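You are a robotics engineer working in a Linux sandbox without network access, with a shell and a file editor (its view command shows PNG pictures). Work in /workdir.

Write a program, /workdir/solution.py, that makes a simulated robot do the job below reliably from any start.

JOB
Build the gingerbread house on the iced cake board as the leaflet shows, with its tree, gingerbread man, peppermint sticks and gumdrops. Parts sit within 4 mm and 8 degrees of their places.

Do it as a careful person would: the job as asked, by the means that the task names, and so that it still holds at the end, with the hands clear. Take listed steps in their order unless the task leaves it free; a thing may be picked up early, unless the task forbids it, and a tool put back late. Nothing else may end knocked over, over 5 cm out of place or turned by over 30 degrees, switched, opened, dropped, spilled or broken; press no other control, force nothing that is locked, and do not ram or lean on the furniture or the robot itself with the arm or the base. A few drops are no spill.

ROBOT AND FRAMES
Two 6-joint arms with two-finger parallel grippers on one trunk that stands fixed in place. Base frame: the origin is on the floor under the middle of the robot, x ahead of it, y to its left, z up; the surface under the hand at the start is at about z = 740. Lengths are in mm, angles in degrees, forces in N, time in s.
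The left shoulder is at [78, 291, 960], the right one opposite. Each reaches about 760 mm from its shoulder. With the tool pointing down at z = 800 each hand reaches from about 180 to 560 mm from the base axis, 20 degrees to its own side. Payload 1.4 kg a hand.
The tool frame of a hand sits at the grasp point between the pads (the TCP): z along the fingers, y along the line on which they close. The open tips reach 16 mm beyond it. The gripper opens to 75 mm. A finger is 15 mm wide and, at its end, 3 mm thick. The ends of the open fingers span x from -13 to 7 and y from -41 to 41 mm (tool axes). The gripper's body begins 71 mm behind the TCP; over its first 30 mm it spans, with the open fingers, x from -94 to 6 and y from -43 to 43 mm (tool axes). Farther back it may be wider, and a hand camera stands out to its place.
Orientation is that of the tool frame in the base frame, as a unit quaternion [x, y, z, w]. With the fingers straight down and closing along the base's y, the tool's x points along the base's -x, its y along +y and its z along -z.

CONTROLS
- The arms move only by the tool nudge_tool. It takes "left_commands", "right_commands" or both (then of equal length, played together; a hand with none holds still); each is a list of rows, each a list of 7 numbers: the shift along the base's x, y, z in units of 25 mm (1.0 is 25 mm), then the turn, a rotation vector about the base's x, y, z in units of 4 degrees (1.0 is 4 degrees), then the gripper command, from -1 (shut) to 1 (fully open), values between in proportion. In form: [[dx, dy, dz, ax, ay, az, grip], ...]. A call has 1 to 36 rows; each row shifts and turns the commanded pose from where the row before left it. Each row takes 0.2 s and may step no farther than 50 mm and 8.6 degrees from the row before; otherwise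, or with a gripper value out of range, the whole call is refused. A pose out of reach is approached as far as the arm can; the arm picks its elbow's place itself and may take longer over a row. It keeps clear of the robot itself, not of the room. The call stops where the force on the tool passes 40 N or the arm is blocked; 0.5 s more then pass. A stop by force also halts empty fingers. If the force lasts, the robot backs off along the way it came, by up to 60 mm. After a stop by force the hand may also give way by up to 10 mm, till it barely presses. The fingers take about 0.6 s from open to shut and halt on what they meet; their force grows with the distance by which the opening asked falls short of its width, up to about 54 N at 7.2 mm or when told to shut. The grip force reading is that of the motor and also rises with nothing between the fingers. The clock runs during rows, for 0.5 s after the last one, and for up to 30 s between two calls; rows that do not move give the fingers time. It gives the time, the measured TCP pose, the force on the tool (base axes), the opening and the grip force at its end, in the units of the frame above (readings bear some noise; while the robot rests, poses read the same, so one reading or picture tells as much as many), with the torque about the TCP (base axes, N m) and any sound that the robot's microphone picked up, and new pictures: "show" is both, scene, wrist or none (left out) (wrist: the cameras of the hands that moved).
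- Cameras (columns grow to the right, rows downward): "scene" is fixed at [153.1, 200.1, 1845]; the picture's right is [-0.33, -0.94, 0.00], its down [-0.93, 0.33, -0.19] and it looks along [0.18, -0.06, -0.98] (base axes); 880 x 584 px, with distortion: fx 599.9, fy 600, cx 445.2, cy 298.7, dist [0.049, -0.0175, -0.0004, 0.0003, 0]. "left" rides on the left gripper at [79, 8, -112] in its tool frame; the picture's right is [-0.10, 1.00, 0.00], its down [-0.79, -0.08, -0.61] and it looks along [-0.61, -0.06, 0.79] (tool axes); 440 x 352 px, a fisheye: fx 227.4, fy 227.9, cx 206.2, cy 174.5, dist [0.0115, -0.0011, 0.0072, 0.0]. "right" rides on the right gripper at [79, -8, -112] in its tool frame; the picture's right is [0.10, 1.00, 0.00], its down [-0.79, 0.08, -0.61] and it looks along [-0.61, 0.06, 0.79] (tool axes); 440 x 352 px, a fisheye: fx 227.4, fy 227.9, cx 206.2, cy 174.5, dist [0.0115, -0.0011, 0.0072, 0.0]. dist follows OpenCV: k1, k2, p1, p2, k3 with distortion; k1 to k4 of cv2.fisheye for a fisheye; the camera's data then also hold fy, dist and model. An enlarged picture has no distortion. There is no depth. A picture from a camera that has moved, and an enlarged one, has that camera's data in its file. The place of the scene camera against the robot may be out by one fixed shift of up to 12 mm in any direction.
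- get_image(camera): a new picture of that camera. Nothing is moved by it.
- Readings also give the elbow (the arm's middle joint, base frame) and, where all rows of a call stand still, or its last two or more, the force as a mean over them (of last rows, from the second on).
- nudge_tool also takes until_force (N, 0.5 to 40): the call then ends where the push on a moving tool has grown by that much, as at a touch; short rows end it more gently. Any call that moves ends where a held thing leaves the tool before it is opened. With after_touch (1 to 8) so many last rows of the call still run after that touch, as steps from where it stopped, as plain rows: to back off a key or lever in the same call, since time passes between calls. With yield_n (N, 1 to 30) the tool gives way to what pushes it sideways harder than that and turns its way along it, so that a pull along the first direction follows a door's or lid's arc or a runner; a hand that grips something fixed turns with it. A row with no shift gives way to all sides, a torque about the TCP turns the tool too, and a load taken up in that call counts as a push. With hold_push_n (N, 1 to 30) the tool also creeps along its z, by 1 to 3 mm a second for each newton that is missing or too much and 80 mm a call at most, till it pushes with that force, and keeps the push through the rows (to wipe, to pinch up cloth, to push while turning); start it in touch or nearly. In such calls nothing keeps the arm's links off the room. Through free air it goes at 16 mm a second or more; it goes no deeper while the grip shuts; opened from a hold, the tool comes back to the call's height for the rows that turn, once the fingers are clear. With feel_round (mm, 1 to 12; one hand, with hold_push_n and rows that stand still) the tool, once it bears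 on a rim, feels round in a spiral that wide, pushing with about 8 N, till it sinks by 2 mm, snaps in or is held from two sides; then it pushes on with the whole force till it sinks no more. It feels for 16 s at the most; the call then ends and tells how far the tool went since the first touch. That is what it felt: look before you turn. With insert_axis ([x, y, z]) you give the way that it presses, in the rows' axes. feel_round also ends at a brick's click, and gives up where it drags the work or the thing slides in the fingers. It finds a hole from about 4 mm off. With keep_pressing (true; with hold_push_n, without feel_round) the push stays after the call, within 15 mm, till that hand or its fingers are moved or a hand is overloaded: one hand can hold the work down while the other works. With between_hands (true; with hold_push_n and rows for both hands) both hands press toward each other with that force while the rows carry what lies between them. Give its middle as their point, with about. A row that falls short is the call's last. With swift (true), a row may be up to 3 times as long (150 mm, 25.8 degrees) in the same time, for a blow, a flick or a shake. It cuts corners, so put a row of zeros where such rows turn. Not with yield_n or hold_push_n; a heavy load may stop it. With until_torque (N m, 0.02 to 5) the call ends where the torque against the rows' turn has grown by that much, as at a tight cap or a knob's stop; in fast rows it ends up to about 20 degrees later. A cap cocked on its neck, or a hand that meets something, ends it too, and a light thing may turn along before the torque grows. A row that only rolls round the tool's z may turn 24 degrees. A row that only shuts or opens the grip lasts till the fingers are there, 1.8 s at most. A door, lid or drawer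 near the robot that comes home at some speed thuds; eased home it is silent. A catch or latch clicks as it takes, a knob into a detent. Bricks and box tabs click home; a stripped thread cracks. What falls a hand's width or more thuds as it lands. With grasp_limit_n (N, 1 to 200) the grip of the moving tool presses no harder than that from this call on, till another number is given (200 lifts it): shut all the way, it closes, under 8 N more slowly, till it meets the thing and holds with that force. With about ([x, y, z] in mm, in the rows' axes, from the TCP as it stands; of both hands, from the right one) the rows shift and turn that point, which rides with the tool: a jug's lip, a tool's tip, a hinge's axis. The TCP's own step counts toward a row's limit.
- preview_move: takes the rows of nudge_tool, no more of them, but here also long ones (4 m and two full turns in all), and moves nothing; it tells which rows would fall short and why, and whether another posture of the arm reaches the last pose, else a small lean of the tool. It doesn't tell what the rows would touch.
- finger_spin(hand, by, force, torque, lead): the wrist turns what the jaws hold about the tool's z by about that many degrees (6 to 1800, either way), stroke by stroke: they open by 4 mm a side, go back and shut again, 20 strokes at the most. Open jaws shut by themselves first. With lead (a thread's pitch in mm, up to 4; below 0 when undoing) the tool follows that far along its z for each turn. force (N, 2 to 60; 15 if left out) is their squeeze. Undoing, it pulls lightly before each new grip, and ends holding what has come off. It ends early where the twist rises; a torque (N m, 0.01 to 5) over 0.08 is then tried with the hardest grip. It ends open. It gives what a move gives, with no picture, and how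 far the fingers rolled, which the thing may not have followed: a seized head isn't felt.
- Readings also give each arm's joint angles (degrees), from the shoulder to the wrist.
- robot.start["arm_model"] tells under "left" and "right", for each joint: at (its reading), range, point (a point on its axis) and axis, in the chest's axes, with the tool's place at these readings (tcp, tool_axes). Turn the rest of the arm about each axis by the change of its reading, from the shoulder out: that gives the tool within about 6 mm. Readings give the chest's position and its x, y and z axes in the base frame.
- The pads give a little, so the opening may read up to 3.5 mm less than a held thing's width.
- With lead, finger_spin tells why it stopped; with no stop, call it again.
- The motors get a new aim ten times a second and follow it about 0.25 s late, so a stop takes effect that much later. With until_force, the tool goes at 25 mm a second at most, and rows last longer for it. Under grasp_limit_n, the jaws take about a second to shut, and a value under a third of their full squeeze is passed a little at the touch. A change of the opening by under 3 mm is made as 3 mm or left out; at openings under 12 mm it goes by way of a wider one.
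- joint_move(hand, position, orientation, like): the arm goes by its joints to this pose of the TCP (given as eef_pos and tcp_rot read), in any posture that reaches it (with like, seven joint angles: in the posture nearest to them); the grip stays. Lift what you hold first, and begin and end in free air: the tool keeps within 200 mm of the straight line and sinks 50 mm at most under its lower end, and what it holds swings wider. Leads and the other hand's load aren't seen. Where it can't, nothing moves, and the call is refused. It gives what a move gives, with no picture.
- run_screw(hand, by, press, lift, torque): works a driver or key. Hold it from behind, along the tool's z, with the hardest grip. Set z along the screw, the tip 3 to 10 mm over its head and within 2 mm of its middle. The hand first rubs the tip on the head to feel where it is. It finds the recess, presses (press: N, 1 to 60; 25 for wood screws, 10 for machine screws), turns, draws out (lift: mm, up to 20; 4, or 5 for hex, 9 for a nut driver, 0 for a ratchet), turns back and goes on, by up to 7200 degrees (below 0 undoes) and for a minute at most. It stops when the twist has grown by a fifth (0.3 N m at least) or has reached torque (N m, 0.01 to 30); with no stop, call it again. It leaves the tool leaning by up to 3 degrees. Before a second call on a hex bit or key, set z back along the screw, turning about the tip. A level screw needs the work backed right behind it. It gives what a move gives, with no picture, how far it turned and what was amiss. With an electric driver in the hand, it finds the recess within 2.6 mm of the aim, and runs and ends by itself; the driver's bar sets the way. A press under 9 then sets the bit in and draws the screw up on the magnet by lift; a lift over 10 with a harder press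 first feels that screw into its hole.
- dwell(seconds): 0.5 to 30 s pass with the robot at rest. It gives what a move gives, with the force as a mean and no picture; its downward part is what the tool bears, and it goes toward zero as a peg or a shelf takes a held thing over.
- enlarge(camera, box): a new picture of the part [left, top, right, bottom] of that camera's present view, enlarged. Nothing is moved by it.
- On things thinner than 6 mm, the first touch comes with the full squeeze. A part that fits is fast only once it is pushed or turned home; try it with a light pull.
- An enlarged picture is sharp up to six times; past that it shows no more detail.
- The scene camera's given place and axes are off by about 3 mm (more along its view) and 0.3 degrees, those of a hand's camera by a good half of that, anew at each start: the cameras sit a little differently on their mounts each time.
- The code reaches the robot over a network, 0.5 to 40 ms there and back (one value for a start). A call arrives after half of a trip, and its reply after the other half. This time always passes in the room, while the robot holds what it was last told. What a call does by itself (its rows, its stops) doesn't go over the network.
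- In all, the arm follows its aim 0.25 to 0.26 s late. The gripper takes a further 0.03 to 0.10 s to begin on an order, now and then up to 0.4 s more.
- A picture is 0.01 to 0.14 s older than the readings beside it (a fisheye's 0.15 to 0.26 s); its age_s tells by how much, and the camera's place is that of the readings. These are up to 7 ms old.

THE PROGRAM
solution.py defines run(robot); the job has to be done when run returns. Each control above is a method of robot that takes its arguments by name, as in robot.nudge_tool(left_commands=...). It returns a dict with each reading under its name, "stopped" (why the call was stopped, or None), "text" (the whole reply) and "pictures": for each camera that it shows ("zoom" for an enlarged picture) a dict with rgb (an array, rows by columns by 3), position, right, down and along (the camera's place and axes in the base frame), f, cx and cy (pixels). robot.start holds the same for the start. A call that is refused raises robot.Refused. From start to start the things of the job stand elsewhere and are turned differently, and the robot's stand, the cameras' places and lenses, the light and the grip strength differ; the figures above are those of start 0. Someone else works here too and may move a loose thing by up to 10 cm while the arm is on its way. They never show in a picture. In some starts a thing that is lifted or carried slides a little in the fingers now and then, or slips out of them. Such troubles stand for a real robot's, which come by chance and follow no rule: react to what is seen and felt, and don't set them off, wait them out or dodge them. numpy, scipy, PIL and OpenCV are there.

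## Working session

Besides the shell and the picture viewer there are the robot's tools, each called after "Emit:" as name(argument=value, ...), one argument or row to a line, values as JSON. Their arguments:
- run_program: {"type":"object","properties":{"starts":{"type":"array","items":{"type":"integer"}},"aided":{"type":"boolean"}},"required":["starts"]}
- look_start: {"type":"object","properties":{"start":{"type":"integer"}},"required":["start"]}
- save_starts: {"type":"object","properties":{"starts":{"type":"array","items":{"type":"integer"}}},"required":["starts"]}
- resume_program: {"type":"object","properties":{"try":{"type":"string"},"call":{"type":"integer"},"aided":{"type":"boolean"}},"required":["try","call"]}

Start 0 reads:
clock: 0.0
left_eef_pos: [293.8, 159.6, 1000.1]
left_tcp_rot: [0.005, 1.0, -0.003, 0.002]
left_wrist_force: [-0.1, 1.0, 0.6]
left_ft_torque: [-0.03, 0.0, 0.01]
left_finger_gap: 75.0
left_finger_force: 0.0
left_joint angles: [26.8, 8.4, 0.0, 91.0, 80.3, 89.8, 26.2]
left_elbow: [112.0, 274.2, 1221.1]
right_eef_pos: [284.6, -419.7, 953.8]
right_tcp_rot: [0.004, 1.0, -0.002, -0.006]
right_wrist_force: [0.5, 0.1, -0.1]
right_ft_torque: [-0.02, 0.0, -0.03]
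right_finger_gap: 75.0
right_finger_force: 0.0
right_joint angles: [-23.8, 5.6, 0.0, 104.8, 70.1, 90.5, -23.3]
right_elbow: [101.9, -318.0, 1223.1]
chest position: [0.3, -0.1, 959.9]
chest axes: [[1.0, 0.0, 0.0], [0.0, 1.0, 0.0], [0.0, 0.0, 1.0]]
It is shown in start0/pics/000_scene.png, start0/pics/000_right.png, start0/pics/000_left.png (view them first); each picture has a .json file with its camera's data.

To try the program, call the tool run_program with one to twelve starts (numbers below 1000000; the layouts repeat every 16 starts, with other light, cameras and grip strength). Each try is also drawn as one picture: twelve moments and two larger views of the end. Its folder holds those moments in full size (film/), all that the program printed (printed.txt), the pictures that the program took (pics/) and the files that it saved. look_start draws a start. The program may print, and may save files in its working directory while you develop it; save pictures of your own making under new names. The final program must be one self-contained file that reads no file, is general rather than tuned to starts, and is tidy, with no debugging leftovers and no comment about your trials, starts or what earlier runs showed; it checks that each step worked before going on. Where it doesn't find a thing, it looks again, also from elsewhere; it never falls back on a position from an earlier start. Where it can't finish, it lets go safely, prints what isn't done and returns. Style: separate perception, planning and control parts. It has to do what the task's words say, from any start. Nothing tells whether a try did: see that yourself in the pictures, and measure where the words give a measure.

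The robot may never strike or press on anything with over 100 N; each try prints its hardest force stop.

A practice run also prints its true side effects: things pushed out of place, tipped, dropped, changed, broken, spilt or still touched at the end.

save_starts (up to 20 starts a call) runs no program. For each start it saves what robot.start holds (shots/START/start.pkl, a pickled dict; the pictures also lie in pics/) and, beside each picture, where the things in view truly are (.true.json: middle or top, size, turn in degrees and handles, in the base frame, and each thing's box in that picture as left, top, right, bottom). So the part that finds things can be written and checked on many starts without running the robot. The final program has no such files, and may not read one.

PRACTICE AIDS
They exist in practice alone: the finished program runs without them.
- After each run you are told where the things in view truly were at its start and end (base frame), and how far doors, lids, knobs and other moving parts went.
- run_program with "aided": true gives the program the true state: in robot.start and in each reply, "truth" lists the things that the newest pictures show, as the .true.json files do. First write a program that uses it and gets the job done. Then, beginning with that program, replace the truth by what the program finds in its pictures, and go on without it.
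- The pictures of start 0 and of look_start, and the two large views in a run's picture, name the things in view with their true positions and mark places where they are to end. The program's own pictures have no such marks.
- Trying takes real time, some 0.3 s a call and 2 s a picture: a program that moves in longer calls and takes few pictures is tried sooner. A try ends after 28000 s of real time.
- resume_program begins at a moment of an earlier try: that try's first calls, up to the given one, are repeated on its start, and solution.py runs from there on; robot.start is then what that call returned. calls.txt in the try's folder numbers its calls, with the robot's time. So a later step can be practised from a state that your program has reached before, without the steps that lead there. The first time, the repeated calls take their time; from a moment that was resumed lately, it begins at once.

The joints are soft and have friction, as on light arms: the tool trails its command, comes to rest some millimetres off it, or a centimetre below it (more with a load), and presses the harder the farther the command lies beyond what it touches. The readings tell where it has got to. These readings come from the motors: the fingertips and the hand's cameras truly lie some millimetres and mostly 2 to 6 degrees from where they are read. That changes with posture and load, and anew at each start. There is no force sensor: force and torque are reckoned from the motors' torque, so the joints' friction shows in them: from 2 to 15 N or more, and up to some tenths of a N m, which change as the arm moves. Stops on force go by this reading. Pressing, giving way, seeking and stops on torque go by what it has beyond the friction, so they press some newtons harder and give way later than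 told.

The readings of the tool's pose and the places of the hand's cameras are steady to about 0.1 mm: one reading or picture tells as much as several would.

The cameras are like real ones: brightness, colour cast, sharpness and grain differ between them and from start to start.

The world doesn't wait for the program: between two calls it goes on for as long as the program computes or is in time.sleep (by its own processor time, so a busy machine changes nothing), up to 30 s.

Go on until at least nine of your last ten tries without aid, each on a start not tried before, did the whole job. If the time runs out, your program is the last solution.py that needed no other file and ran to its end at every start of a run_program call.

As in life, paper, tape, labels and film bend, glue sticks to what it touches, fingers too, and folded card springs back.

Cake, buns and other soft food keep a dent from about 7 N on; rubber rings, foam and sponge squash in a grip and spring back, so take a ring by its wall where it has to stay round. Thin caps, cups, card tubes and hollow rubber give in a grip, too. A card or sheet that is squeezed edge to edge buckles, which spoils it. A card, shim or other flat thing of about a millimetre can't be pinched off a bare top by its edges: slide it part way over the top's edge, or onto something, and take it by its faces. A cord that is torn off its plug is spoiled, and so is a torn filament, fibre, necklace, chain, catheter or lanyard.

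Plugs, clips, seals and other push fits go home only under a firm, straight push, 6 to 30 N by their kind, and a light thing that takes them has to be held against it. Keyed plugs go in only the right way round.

```bash
cd /workdir; ls -laR . | head -50; cat start0/pics/*.json; nproc; free -g; python3 -c "import sys, numpy, scipy, cv2; print(sys.version, numpy.__version__, scipy.__version__, cv2.__version__)"
```

```text
.:
total 16
drwxr-xr-x  4 agent agent 4096 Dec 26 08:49 .
drwxr-xr-x 22 root  root  4096 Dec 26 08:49 ..
drwxr-xr-x  2 agent agent 4096 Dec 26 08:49 pics
drwxr-xr-x  3 agent agent 4096 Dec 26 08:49 start0

./pics:
total 8
drwxr-xr-x 2 agent agent 4096 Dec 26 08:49 .
drwxr-xr-x 4 agent agent 4096 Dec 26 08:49 ..

./start0:
total 12
drwxr-xr-x 3 agent agent 4096 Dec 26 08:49 .
drwxr-xr-x 4 agent agent 4096 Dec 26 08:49 ..
drwxr-xr-x 2 agent agent 4096 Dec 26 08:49 pics

./start0/pics:
total 1104
drwxr-xr-x 2 agent agent   4096 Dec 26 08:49 .
drwxr-xr-x 3 agent agent   4096 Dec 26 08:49 ..
-rw-r--r-- 1 agent agent    269 Jan  1  1970 000_left.json
-rw-r--r-- 1 agent agent 267472 Jan  1  1970 000_left.png
-rw-r--r-- 1 agent agent    269 Jan  1  1970 000_right.json
-rw-r--r-- 1 agent agent 236744 Jan  1  1970 000_right.png
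-rw-r--r-- 1 agent agent    275 Jan  1  1970 000_scene.json
-rw-r--r-- 1 agent agent 601819 Jan  1  1970 000_scene.png
{"position": [214.8, 168.6, 1113.3], "right": [0.1062, 0.9944, -0.0052], "down": [0.784, -0.0805, 0.6156], "along": [0.6117, -0.0695, -0.788], "f": 227.4, "cx": 206.2, "cy": 174.5, "fy": 227.9, "dist": [0.0115, -0.0011, 0.0072, 0.0], "model": "fisheye", "age_s": 0.195}{"position": [207.9, -425.9, 1067.6], "right": [-0.0905, 0.9959, -0.0031], "down": [0.794, 0.074, 0.6034], "along": [0.6012, 0.0522, -0.7975], "f": 227.4, "cx": 206.2, "cy": 174.5, "fy": 227.9, "dist": [0.0115, -0.0011, 0.0072, 0.0], "model": "fisheye", "age_s": 0.203}{"position": [153.1, 200.1, 1845.0], "right": [-0.3332, -0.9429, 0.0], "down": [-0.9252, 0.3269, -0.1929], "along": [0.1818, -0.0643, -0.9812], "f": 599.9, "cx": 445.2, "cy": 298.7, "fy": 600.0, "dist": [0.049, -0.0175, -0.0004, 0.0003, 0], "model": "radial", "age_s": 0.107}2
               total        used        free      shared  buff/cache   available
Mem:               3           0           3           0           0           3
Swap:              0           0           0
3.13.15 (main, Aug  5 2026, 12:25:43) [GCC 15.3.0] 2.3.5 1.16.1 4.12.0
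```

View /workdir/start0/pics/000_scene.png

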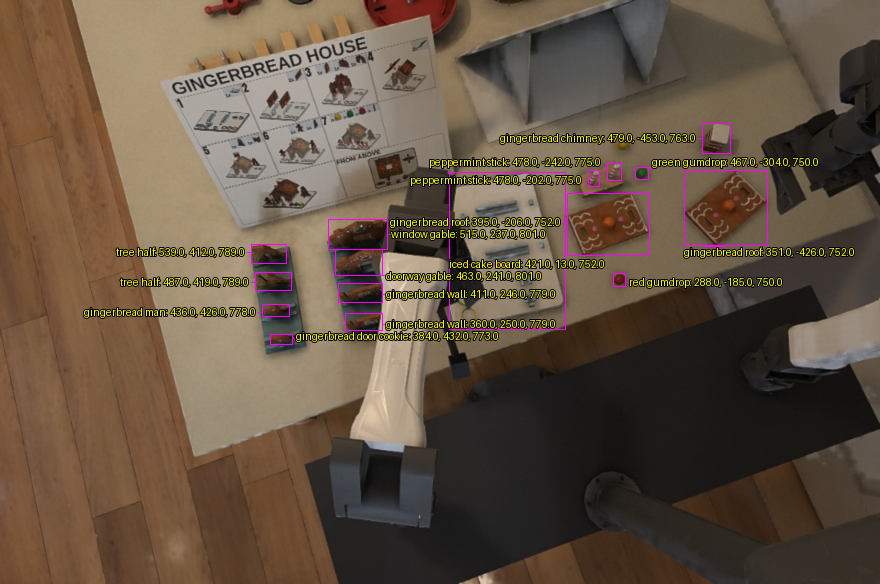

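View /workdir/start0/pics/000_left.png

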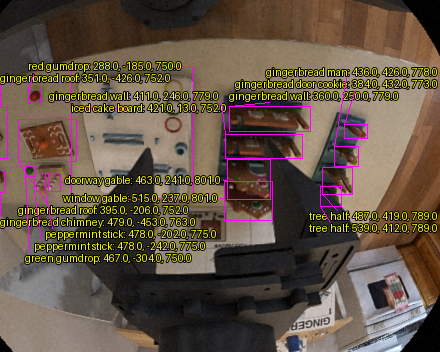

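View /workdir/start0/pics/000_right.png

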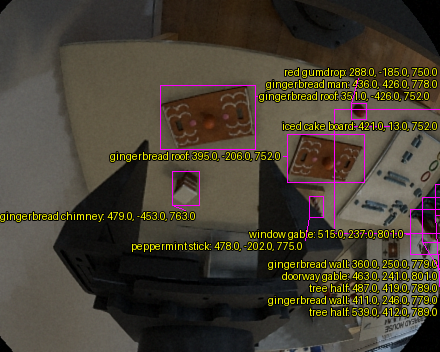

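Emit:
save_starts(
  starts=[0,1,2,3,4,5,6,7,8,9,10,11,12,13,14,15],
)

```text
shots/0: start.pkl, pics/000_scene.true.json, pics/000_right.true.json, pics/000_left.true.json
shots/1: start.pkl, pics/000_scene.true.json, pics/000_right.true.json, pics/000_left.true.json
shots/2: start.pkl, pics/000_scene.true.json, pics/000_right.true.json, pics/000_left.true.json
shots/3: start.pkl, pics/000_scene.true.json, pics/000_right.true.json, pics/000_left.true.json
shots/4: start.pkl, pics/000_scene.true.json, pics/000_right.true.json, pics/000_left.true.json
shots/5: start.pkl, pics/000_scene.true.json, pics/000_right.true.json, pics/000_left.true.json
shots/6: start.pkl, pics/000_scene.true.json, pics/000_right.true.json, pics/000_left.true.json
shots/7: start.pkl, pics/000_scene.true.json, pics/000_right.true.json, pics/000_left.true.json
shots/8: start.pkl, pics/000_scene.true.json, pics/000_right.true.json, pics/000_left.true.json
shots/9: start.pkl, pics/000_scene.true.json, pics/000_right.true.json, pics/000_left.true.json
shots/10: start.pkl, pics/000_scene.true.json, pics/000_right.true.json, pics/000_left.true.json
shots/11: start.pkl, pics/000_scene.true.json, pics/000_right.true.json, pics/000_left.true.json
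shots/12: start.pkl, pics/000_scene.true.json, pics/000_right.true.json, pics/000_left.true.json
shots/13: start.pkl, pics/000_scene.true.json, pics/000_right.true.json, pics/000_left.true.json
shots/14: start.pkl, pics/000_scene.true.json, pics/000_right.true.json, pics/000_left.true.json
shots/15: start.pkl, pics/000_scene.true.json, pics/000_right.true.json, pics/000_left.true.json
```

```bash
cd /workdir; cat > solution.py <<'EOF'
import numpy as np, pickle
from PIL import Image
def run(robot):
    s = robot.start
    print({k:(v if k not in('pictures',) else list(v)) for k,v in s.items()})
    print([m for m in dir(robot) if not m.startswith('_')])
    # leaflet
    for i,box in enumerate([[155,10,455,235],[160,60,300,160],[250,40,390,140],[320,20,460,120],[190,130,330,230],[270,100,410,200],[320,110,460,210],[240,200,420,370],[440,160,580,340],[550,110,780,300]]):
        r = robot.enlarge(camera='scene', box=box)
        p = r['pictures']['zoom']
        print(box, p['rgb'].shape, {k:v for k,v in p.items() if k!='rgb'})
    print(r['text'])
EOF
```

```text
(no output)
```

Emit:
run_program(
  starts=[0],
  aided=true,
)

```text
start 0: the program ran to its end; ended at 0 s after 10 calls; force stops 0; side effects: none; picture: runs/002_start0/film.png
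truly, at the start (base frame, mm): iced cake board middle [421.0, 13.0, 752.0], turned 173.0 degrees; gingerbread wall middle [360.0, 250.0, 779.0], turned -95.0 degrees; doorway gable middle [463.0, 241.0, 801.0], turned -95.0 degrees; tree half middle [487.0, 419.0, 789.0], turned -97.0 degrees; gingerbread roof middle [351.0, -426.0, 752.0], turned -160.0 degrees; gingerbread wall middle [411.0, 246.0, 779.0], turned -95.0 degrees; window gable middle [515.0, 237.0, 801.0], turned -95.0 degrees; tree half middle [539.0, 412.0, 789.0], turned -97.0 degrees; gingerbread roof middle [395.0, -206.0, 752.0], turned 1.0 degrees; gingerbread door cookie middle [384.0, 432.0, 773.0], turned -97.0 degrees; gingerbread man middle [436.0, 426.0, 778.0], turned -97.0 degrees; gingerbread chimney middle [479.0, -453.0, 763.0], turned -34.0 degrees; peppermint stick middle [478.0, -202.0, 775.0], turned -91.0 degrees; peppermint stick middle [478.0, -242.0, 775.0], turned -91.0 degrees; red gumdrop middle [288.0, -185.0, 750.0], turned -28.0 degrees; green gumdrop middle [467.0, -304.0, 750.0], turned -119.0 degrees
truly, at the end (base frame, mm): iced cake board middle [421.0, 13.0, 752.0], turned 173.0 degrees; gingerbread wall middle [360.0, 250.0, 779.0], turned -95.0 degrees; doorway gable middle [463.0, 241.0, 801.0], turned -95.0 degrees; tree half middle [487.0, 419.0, 789.0], turned -97.0 degrees; gingerbread roof middle [351.0, -426.0, 752.0], turned -160.0 degrees; gingerbread wall middle [411.0, 246.0, 779.0], turned -95.0 degrees; window gable middle [515.0, 237.0, 801.0], turned -95.0 degrees; tree half middle [539.0, 412.0, 789.0], turned -97.0 degrees; gingerbread roof middle [395.0, -206.0, 752.0], turned 1.0 degrees; gingerbread door cookie middle [384.0, 432.0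, 773.0], turned -97.0 degrees; gingerbread man middle [436.0, 426.0, 778.0], turned -97.0 degrees; gingerbread chimney middle [479.0, -453.0, 763.0], turned -34.0 degrees; peppermint stick middle [478.0, -202.0, 775.0], turned -91.0 degrees; peppermint stick middle [478.0, -242.0, 775.0], turned -91.0 degrees; red gumdrop middle [288.0, -185.0, 750.0], turned -28.0 degrees; green gumdrop middle [467.0, -304.0, 750.0], turned -119.0 degrees
4.2, 'age_s': 0.124}
[160, 60, 300, 160] (580, 880, 3) {'position': array([ 153.1,  200.1, 1845. ]), 'right': array([-0.3332, -0.9429,  0.    ]), 'down': array([-0.9252,  0.3269, -0.1929]), 'along': array([ 0.1818, -0.0643, -0.9812]), 'f': 3503.9, 'cx': 1683.2, 'cy': 1380.2, 'age_s': 0.12}
[250, 40, 390, 140] (580, 880, 3) {'position': array([ 153.1,  200.1, 1845. ]), 'right': array([-0.3332, -0.9429,  0.    ]), 'down': array([-0.9252,  0.3269, -0.1929]), 'along': array([ 0.1818, -0.0643, -0.9812]), 'f': 3518.3, 'cx': 1168.4, 'cy': 1503.4, 'age_s': 0.127}
[320, 20, 460, 120] (580, 880, 3) {'position': array([ 153.1,  200.1, 1845. ]), 'right': array([-0.3332, -0.9429,  0.    ]), 'down': array([-0.9252,  0.3269, -0.1929]), 'along': array([ 0.1818, -0.0643, -0.9812]), 'f': 3538.7, 'cx': 763.4, 'cy': 1627.4, 'age_s': 0.1}
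[190, 130, 330, 230] (580, 880, 3) {'position': array([ 153.1,  200.1, 1845. ]), 'right': array([-0.3332, -0.9429,  0.    ]), 'down': array([-0.9252,  0.3269, -0.1929]), 'along': array([ 0.1818, -0.0643, -0.9812]), 'f': 3492.4, 'cx': 1510.2, 'cy': 976.5, 'age_s': 0.12}
[270, 100, 410, 200] (580, 880, 3) {'position': array([ 153.1,  200.1, 1845. ]), 'right': array([-0.3332, -0.9429,  0.    ]), 'down': array([-0.9252,  0.3269, -0.1929]), 'along': array([ 0.1818, -0.0643, -0.9812]), 'f': 3501.0, 'cx': 1050.9, 'cy': 1152.9, 'age_s': 0.117}
[320, 110, 460, 210] (580, 880, 3) {'position': array([ 153.1,  200.1, 1845. ]), 'right': array([-0.3332, -0.9429,  0.    ]), 'down': array([-0.9252,  0.3269, -0.1929]), 'along': array([ 0.1818, -0.0643, -0.9812]), 'f': 3506.8, 'cx': 761.7, 'cy': 1097.2, 'age_s': 0.114}
[240, 200, 420, 370] (580, 880, 3) {'position': array([ 153.1,  200.1, 1845. ]), 'right': array([-0.3332, -0.9429,  0.    ]), 'down': array([-0.9252,  0.3269, -0.1929]), 'along': array([ 0.1818, -0.0643, -0.9812]), 'f': 2050.2, 'cx': 831.8, 'cy': 336.7, 'age_s': 0.111}
[440, 160, 580, 340] (580, 880, 3) {'position': array([ 153.1,  200.1, 1845. ]), 'right': array([-0.3332, -0.9429,  0.    ]), 'down': array([-0.9252,  0.3269, -0.1929]), 'along': array([ 0.1818, -0.0643, -0.9812]), 'f': 1938.6, 'cx': 231.1, 'cy': 446.8, 'age_s': 0.117}
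[550, 110, 780, 300] (580, 880, 3) {'position': array([ 153.1,  200.1, 1845. ]), 'right': array([-0.3332, -0.9429,  0.    ]), 'down': array([-0.9252,  0.3269, -0.1929]), 'along': array([ 0.1818, -0.0643, -0.9812]), 'f': 1843.4, 'cx': -227.6, 'cy': 576.0, 'age_s': 0.104}
3.07 times; it has an f, cx and cy of its own
```

```bash
cd /workdir; ls -R runs | head -80; head -c 12000 runs/002_start0/printed.txt; echo; cat shots/0/pics/000_scene.true.json
```

```text
runs:
002_start0

runs/002_start0:
calls.txt
film
film.png
pics
printed.txt
solution.py

runs/002_start0/film:
00_0s.png
01_0s.png
02_0s.png
03_0s.png
04_0s.png
05_0s.png
06_0s.png
07_0s.png
08_0s.png
09_0s.png
10_0s.png
11_0s.png

runs/002_start0/pics:
000_left.json
000_left.png
000_right.json
000_right.png
000_scene.json
000_scene.png
001_zoom.json
001_zoom.png
002_zoom.json
002_zoom.png
003_zoom.json
003_zoom.png
004_zoom.json
004_zoom.png
005_zoom.json
005_zoom.png
006_zoom.json
006_zoom.png
007_zoom.json
007_zoom.png
008_zoom.json
008_zoom.png
009_zoom.json
009_zoom.png
010_zoom.json
010_zoom.png
{'stopped': None, 'text': 'clock: 0.0\nleft_eef_pos: [293.8, 159.6, 1000.1]\nleft_tcp_rot: [0.005, 1.0, -0.003, 0.002]\nleft_wrist_force: [-0.1, 1.0, 0.6]\nleft_ft_torque: [-0.03, 0.0, 0.01]\nleft_finger_gap: 75.0\nleft_finger_force: 0.0\nleft_joint angles: [26.8, 8.4, 0.0, 91.0, 80.3, 89.8, 26.2]\nleft_elbow: [112.0, 274.2, 1221.1]\nright_eef_pos: [284.6, -419.7, 953.8]\nright_tcp_rot: [0.004, 1.0, -0.002, -0.006]\nright_wrist_force: [0.5, 0.1, -0.1]\nright_ft_torque: [-0.02, 0.0, -0.03]\nright_finger_gap: 75.0\nright_finger_force: 0.0\nright_joint angles: [-23.8, 5.6, 0.0, 104.8, 70.1, 90.5, -23.3]\nright_elbow: [101.9, -318.0, 1223.1]\nchest position: [0.3, -0.1, 959.9]\nchest axes: [[1.0, 0.0, 0.0], [0.0, 1.0, 0.0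], [0.0, 0.0, 1.0]]', 'clock': 0.0, 'left_eef_pos': [293.8, 159.6, 1000.1], 'left_tcp_rot': [0.005, 1.0, -0.003, 0.002], 'left_wrist_force': [-0.1, 1.0, 0.6], 'left_ft_torque': [-0.03, 0.0, 0.01], 'left_finger_gap': 75.0, 'left_finger_force': 0.0, 'left_joint angles': [26.8, 8.4, 0.0, 91.0, 80.3, 89.8, 26.2], 'left_elbow': [112.0, 274.2, 1221.1], 'right_eef_pos': [284.6, -419.7, 953.8], 'right_tcp_rot': [0.004, 1.0, -0.002, -0.006], 'right_wrist_force': [0.5, 0.1, -0.1], 'right_ft_torque': [-0.02, 0.0, -0.03], 'right_finger_gap': 75.0, 'right_finger_force': 0.0, 'right_joint angles': [-23.8, 5.6, 0.0, 104.8, 70.1, 90.5, -23.3], 'right_elbow': [101.9, -318.0, 1223.1], 'chest position': [0.3, -0.1, 959.9], 'chest axes': [[1.0, 0.0, 0.0], [0.0, 1.0, 0.0], [0.0, 0.0, 1.0]], 'truth': [{'name': 'iced cake board', 'centre': [421.0, 13.0, 752.0], 'size': [270.0, 210.0, 24.0], 'yaw': 173.0, 'tilt': 0, 'foot_top_z': [740.0, 764.0]}, {'name': 'gingerbread wall', 'centre': [360.0, 250.0, 779.0], 'size': [124.0, 6.0, 62.0], 'yaw': -95.0, 'tilt': 0, 'foot_top_z': [748.0, 810.0]}, {'name': 'doorway gable', 'centre': [463.0, 241.0, 801.0], 'size': [114.0, 6.0, 107.0], 'yaw': -95.0, 'tilt': 0, 'foot_top_z': [748.0, 855.0]}, {'name': 'tree half', 'centre': [487.0, 419.0, 789.0], 'size': [62.0, 6.0, 82.0], 'yaw': -97.0, 'tilt': 0, 'foot_top_z': [748.0, 830.0]}, {'name': 'gingerbread roof', 'centre': [351.0, -426.0, 752.0], 'size': [82.0, 132.0, 25.0], 'yaw': -160.0, 'tilt': 0, 'foot_top_z': [740.0, 765.0]}, {'name': 'gingerbread wall', 'centre': [411.0, 246.0, 779.0], 'size': [124.0, 6.0, 62.0], 'yaw': -95.0, 'tilt': 0, 'foot_top_z': [748.0, 810.0]}, {'name': 'window gable', 'centre': [515.0, 237.0, 801.0], 'size': [114.0, 6.0, 107.0], 'yaw': -95.0, 'tilt': 0, 'foot_top_z': [748.0, 855.0]},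 {'name': 'tree half', 'centre': [539.0, 412.0, 789.0], 'size': [62.0, 6.0, 82.0], 'yaw': -97.0, 'tilt': 0, 'foot_top_z': [748.0, 830.0]}, {'name': 'gingerbread roof', 'centre': [395.0, -206.0, 752.0], 'size': [82.0, 132.0, 25.0], 'yaw': 1.0, 'tilt': 0, 'foot_top_z': [740.0, 765.0]}, {'name': 'gingerbread door cookie', 'centre': [384.0, 432.0, 773.0], 'size': [30.0, 6.0, 50.0], 'yaw': -97.0, 'tilt': 0, 'foot_top_z': [748.0, 798.0]}, {'name': 'gingerbread man', 'centre': [436.0, 426.0, 778.0], 'size': [45.0, 6.0, 60.0], 'yaw': -97.0, 'tilt': 0, 'foot_top_z': [748.0, 808.0]}, {'name': 'gingerbread chimney', 'centre': [479.0, -453.0, 763.0], 'size': [36.0, 30.0, 47.0], 'yaw': -34.0, 'tilt': 0, 'foot_top_z': [740.0, 787.0]}, {'name': 'peppermint stick', 'centre': [478.0, -202.0, 775.0], 'size': [10.0, 10.0, 62.0], 'yaw': -91.0, 'tilt': 0, 'foot_top_z': [744.0, 806.0]}, {'name': 'peppermint stick', 'centre': [478.0, -242.0, 775.0], 'size': [10.0, 10.0, 62.0], 'yaw': -91.0, 'tilt': 0, 'foot_top_z': [744.0, 806.0]}, {'name': 'red gumdrop', 'centre': [288.0, -185.0, 750.0], 'size': [21.0, 21.0, 19.0], 'yaw': -28.0, 'tilt': 0, 'foot_top_z': [740.0, 759.0]}, {'name': 'green gumdrop', 'centre': [467.0, -304.0, 750.0], 'size': [21.0, 21.0, 19.0], 'yaw': -119.0, 'tilt': 0, 'foot_top_z': [740.0, 759.0]}], 'pictures': ['scene', 'right', 'left'], 'arm_model': {'left': {'at': [26.77, 8.42, 0.0, 90.96, 80.31, 89.79, 26.18], 'range': [[-148.0, 173.0], [-88.0, 118.0], [0.0, 0.0], [2.0, 175.0], [-88.0, 88.0], [2.0, 178.0], [-118.0, 118.0]], 'point': [[60.0, 300.0, -40.9], [77.8, 291.0, 0.0], [77.8, 291.0, 0.0], [112.4, 273.6, 261.2], [336.9, 160.3, 280.4], [372.5, 142.3, 206.6], [337.4, 159.9, 171.1]], 'axis': [[0.0, 0.0, -1.0], [0.4505, 0.8928, 0.0], [0.0, 0.0, 0.0], [0.4505, 0.8928, 0.0],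 [0.4505, 0.8928, 0.0], [0.8928, -0.4505, 0.0054], [-0.0031, 0.0057, 1.0]], 'slides': [False, False, False, False, False, False, False], 'tcp': [293.8, 159.6, 40.0], 'tool_axes': [[-0.9999, 0.0104, -0.0032], [0.0104, 0.9999, -0.0057], [0.0031, -0.0057, -1.0]]}, 'right': {'at': [-23.79, 5.6, 0.0, 104.79, 70.12, 90.48, -23.3], 'range': [[-148.0, 173.0], [-88.0, 118.0], [0.0, 0.0], [2.0, 175.0], [-88.0, 88.0], [2.0, 178.0], [-118.0, 118.0]], 'point': [[60.0, -300.0, -40.9], [78.3, -308.0, 0.0], [78.3, -308.0, 0.0], [101.9, -318.4, 262.7], [331.1, -419.5, 233.6], [366.7, -435.2, 159.3], [330.1, -419.4, 124.3]], 'axis': [[0.0, 0.0, 1.0], [0.4034, 0.915, 0.0], [0.0, 0.0, 0.0], [0.4034, 0.915, 0.0], [0.4034, 0.915, 0.0], [-0.915, 0.4034, 0.0088], [-0.0115, -0.0042, -0.9999]], 'slides': [False, False, False, False, False, False, False], 'tcp': [284.6, -419.6, -6.2], 'tool_axes': [[-0.9999, 0.0087, 0.0115], [0.0086, 1.0, -0.0043], [-0.0115, -0.0042, -0.9999]]}}}
['Refused', 'start']
[155, 10, 455, 235] (580, 880, 3) {'position': array([ 153.1,  200.1, 1845. ]), 'right': array([-0.3332, -0.9429,  0.    ]), 'down': array([-0.9252,  0.3269, -0.1929]), 'along': array([ 0.1818, -0.0643, -0.9812]), 'f': 1563.5, 'cx': 801.5, 'cy': 744.2, 'age_s': 0.124}
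[160, 60, 300, 160] (580, 880, 3) {'position': array([ 153.1,  200.1, 1845. ]), 'right': array([-0.3332, -0.9429,  0.    ]), 'down': array([-0.9252,  0.3269, -0.1929]), 'along': array([ 0.1818, -0.0643, -0.9812]), 'f': 3503.9, 'cx': 1683.2, 'cy': 1380.2, 'age_s': 0.12}
[250, 40, 390, 140] (580, 880, 3) {'position': array([ 153.1,  200.1, 1845. ]), 'right': array([-0.3332, -0.9429,  0.    ]), 'down': array([-0.9252,  0.3269, -0.1929]), 'along': array([ 0.1818, -0.0643, -0.9812]), 'f': 3518.3, 'cx': 1168.4, 'cy': 1503.4, 'age_s': 0.127}
[320, 20, 460, 120] (580, 880, 3) {'position': array([ 153.1,  200.1, 1845. ]), 'right': array([-0.3332, -0.9429,  0.    ]), 'down': array([-0.9252,  0.3269, -0.1929]), 'along': array([ 0.1818, -0.0643, -0.9812]), 'f': 3538.7, 'cx': 763.4, 'cy': 1627.4, 'age_s': 0.1}
[190, 130, 330, 230] (580, 880, 3) {'position': array([ 153.1,  200.1, 1845. ]), 'right': array([-0.3332, -0.9429,  0.    ]), 'down': array([-0.9252,  0.3269, -0.1929]), 'along': array([ 0.1818, -0.0643, -0.9812]), 'f': 3492.4, 'cx': 1510.2, 'cy': 976.5, 'age_s': 0.12}
[270, 100, 410, 200] (580, 880, 3) {'position': array([ 153.1,  200.1, 1845. ]), 'right': array([-0.3332, -0.9429,  0.    ]), 'down': array([-0.9252,  0.3269, -0.1929]), 'along': array([ 0.1818, -0.0643, -0.9812]), 'f': 3501.0, 'cx': 1050.9, 'cy': 1152.9, 'age_s': 0.117}
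[320, 110, 460, 210] (580, 880, 3) {'position': array([ 153.1,  200.1, 1845. ]), 'right': array([-0.3332, -0.9429,  0.    ]), 'down': array([-0.9252,  0.3269, -0.1929]), 'along': array([ 0.1818, -0.0643, -0.9812]), 'f': 3506.8, 'cx': 761.7, 'cy': 1097.2, 'age_s': 0.114}
[240, 200, 420, 370] (580, 880, 3) {'position': array([ 153.1,  200.1, 1845. ]), 'right': array([-0.3332, -0.9429,  0.    ]), 'down': array([-0.9252,  0.3269, -0.1929]), 'along': array([ 0.1818, -0.0643, -0.9812]), 'f': 2050.2, 'cx': 831.8, 'cy': 336.7, 'age_s': 0.111}
[440, 160, 580, 340] (580, 880, 3) {'position': array([ 153.1,  200.1, 1845. ]), 'right': array([-0.3332, -0.9429,  0.    ]), 'down': array([-0.9252,  0.3269, -0.1929]), 'along': array([ 0.1818, -0.0643, -0.9812]), 'f': 1938.6, 'cx': 231.1, 'cy': 446.8, 'age_s': 0.117}
[550, 110, 780, 300] (580, 880, 3) {'position': array([ 153.1,  200.1, 1845. ]), 'right': array([-0.3332, -0.9429,  0.    ]), 'down': array([-0.9252,  0.3269, -0.1929]), 'along': array([ 0.1818, -0.0643, -0.9812]), 'f': 1843.4, 'cx': -227.6, 'cy': 576.0, 'age_s': 0.104}
3.07 times; it has an f, cx and cy of its own

{"time_s": 0.0, "things": [{"name": "iced cake board", "centre": [421.0, 13.0, 752.0], "size": [270.0, 210.0, 24.0], "yaw": 173.0, "tilt": 0, "foot_top_z": [740.0, 764.0], "box": [449, 172, 565, 329]}, {"name": "gingerbread wall", "centre": [360.0, 250.0, 779.0], "size": [124.0, 6.0, 62.0], "yaw": -95.0, "tilt": 0, "foot_top_z": [748.0, 810.0], "box": [345, 313, 382, 330]}, {"name": "doorway gable", "centre": [463.0, 241.0, 801.0], "size": [114.0, 6.0, 107.0], "yaw": -95.0, "tilt": 0, "foot_top_z": [748.0, 855.0], "box": [335, 249, 382, 275]}, {"name": "tree half", "centre": [487.0, 419.0, 789.0], "size": [62.0, 6.0, 82.0], "yaw": -97.0, "tilt": 0, "foot_top_z": [748.0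, 830.0], "box": [255, 272, 291, 290]}, {"name": "gingerbread roof", "centre": [351.0, -426.0, 752.0], "size": [82.0, 132.0, 25.0], "yaw": -160.0, "tilt": 0, "foot_top_z": [740.0, 765.0], "box": [684, 170, 767, 245]}, {"name": "gingerbread wall", "centre": [411.0, 246.0, 779.0], "size": [124.0, 6.0, 62.0], "yaw": -95.0, "tilt": 0, "foot_top_z": [748.0, 810.0], "box": [338, 283, 382, 302]}, {"name": "window gable", "centre": [515.0, 237.0, 801.0], "size": [114.0, 6.0, 107.0], "yaw": -95.0, "tilt": 0, "foot_top_z": [748.0, 855.0], "box": [328, 219, 387, 249]}, {"name": "tree half", "centre": [539.0, 412.0, 789.0], "size": [62.0, 6.0, 82.0], "yaw": -97.0, "tilt": 0, "foot_top_z": [748.0, 830.0], "box": [251, 244, 286, 263]}, {"name": "gingerbread roof", "centre": [395.0, -206.0, 752.0], "size": [82.0, 132.0, 25.0], "yaw": 1.0, "tilt": 0, "foot_top_z": [740.0, 765.0], "box": [567, 193, 649, 255]}, {"name": "gingerbread door cookie", "centre": [384.0, 432.0, 773.0], "size": [30.0, 6.0, 50.0], "yaw": -97.0, "tilt": 0, "foot_top_z": [748.0, 798.0], "box": [270, 334, 292, 344]}, {"name": "gingerbread man", "centre": [436.0, 426.0, 778.0], "size": [45.0, 6.0, 60.0], "yaw": -97.0, "tilt": 0, "foot_top_z": [748.0, 808.0], "box": [262, 304, 289, 316]}, {"name": "gingerbread chimney", "centre": [479.0, -453.0, 763.0], "size": [36.0, 30.0, 47.0], "yaw": -34.0, "tilt": 0, "foot_top_z": [740.0, 787.0], "box": [702, 123, 730, 153]}, {"name": "peppermint stick", "centre": [478.0, -202.0, 775.0], "size": [10.0, 10.0, 62.0], "yaw": -91.0, "tilt": 0, "foot_top_z": [744.0, 806.0], "box": [588, 170, 599, 186]}, {"name": "peppermint stick", "centre": [478.0, -242.0, 775.0], "size": [10.0, 10.0, 62.0], "yaw": -91.0, "tilt": 0, "foot_top_z": [744.0, 806.0], "box": [607, 163, 621, 180]}, {"name":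 "red gumdrop", "centre": [288.0, -185.0, 750.0], "size": [21.0, 21.0, 19.0], "yaw": -28.0, "tilt": 0, "foot_top_z": [740.0, 759.0], "box": [613, 273, 625, 286]}, {"name": "green gumdrop", "centre": [467.0, -304.0, 750.0], "size": [21.0, 21.0, 19.0], "yaw": -119.0, "tilt": 0, "foot_top_z": [740.0, 759.0], "box": [635, 167, 648, 179]}]}
```

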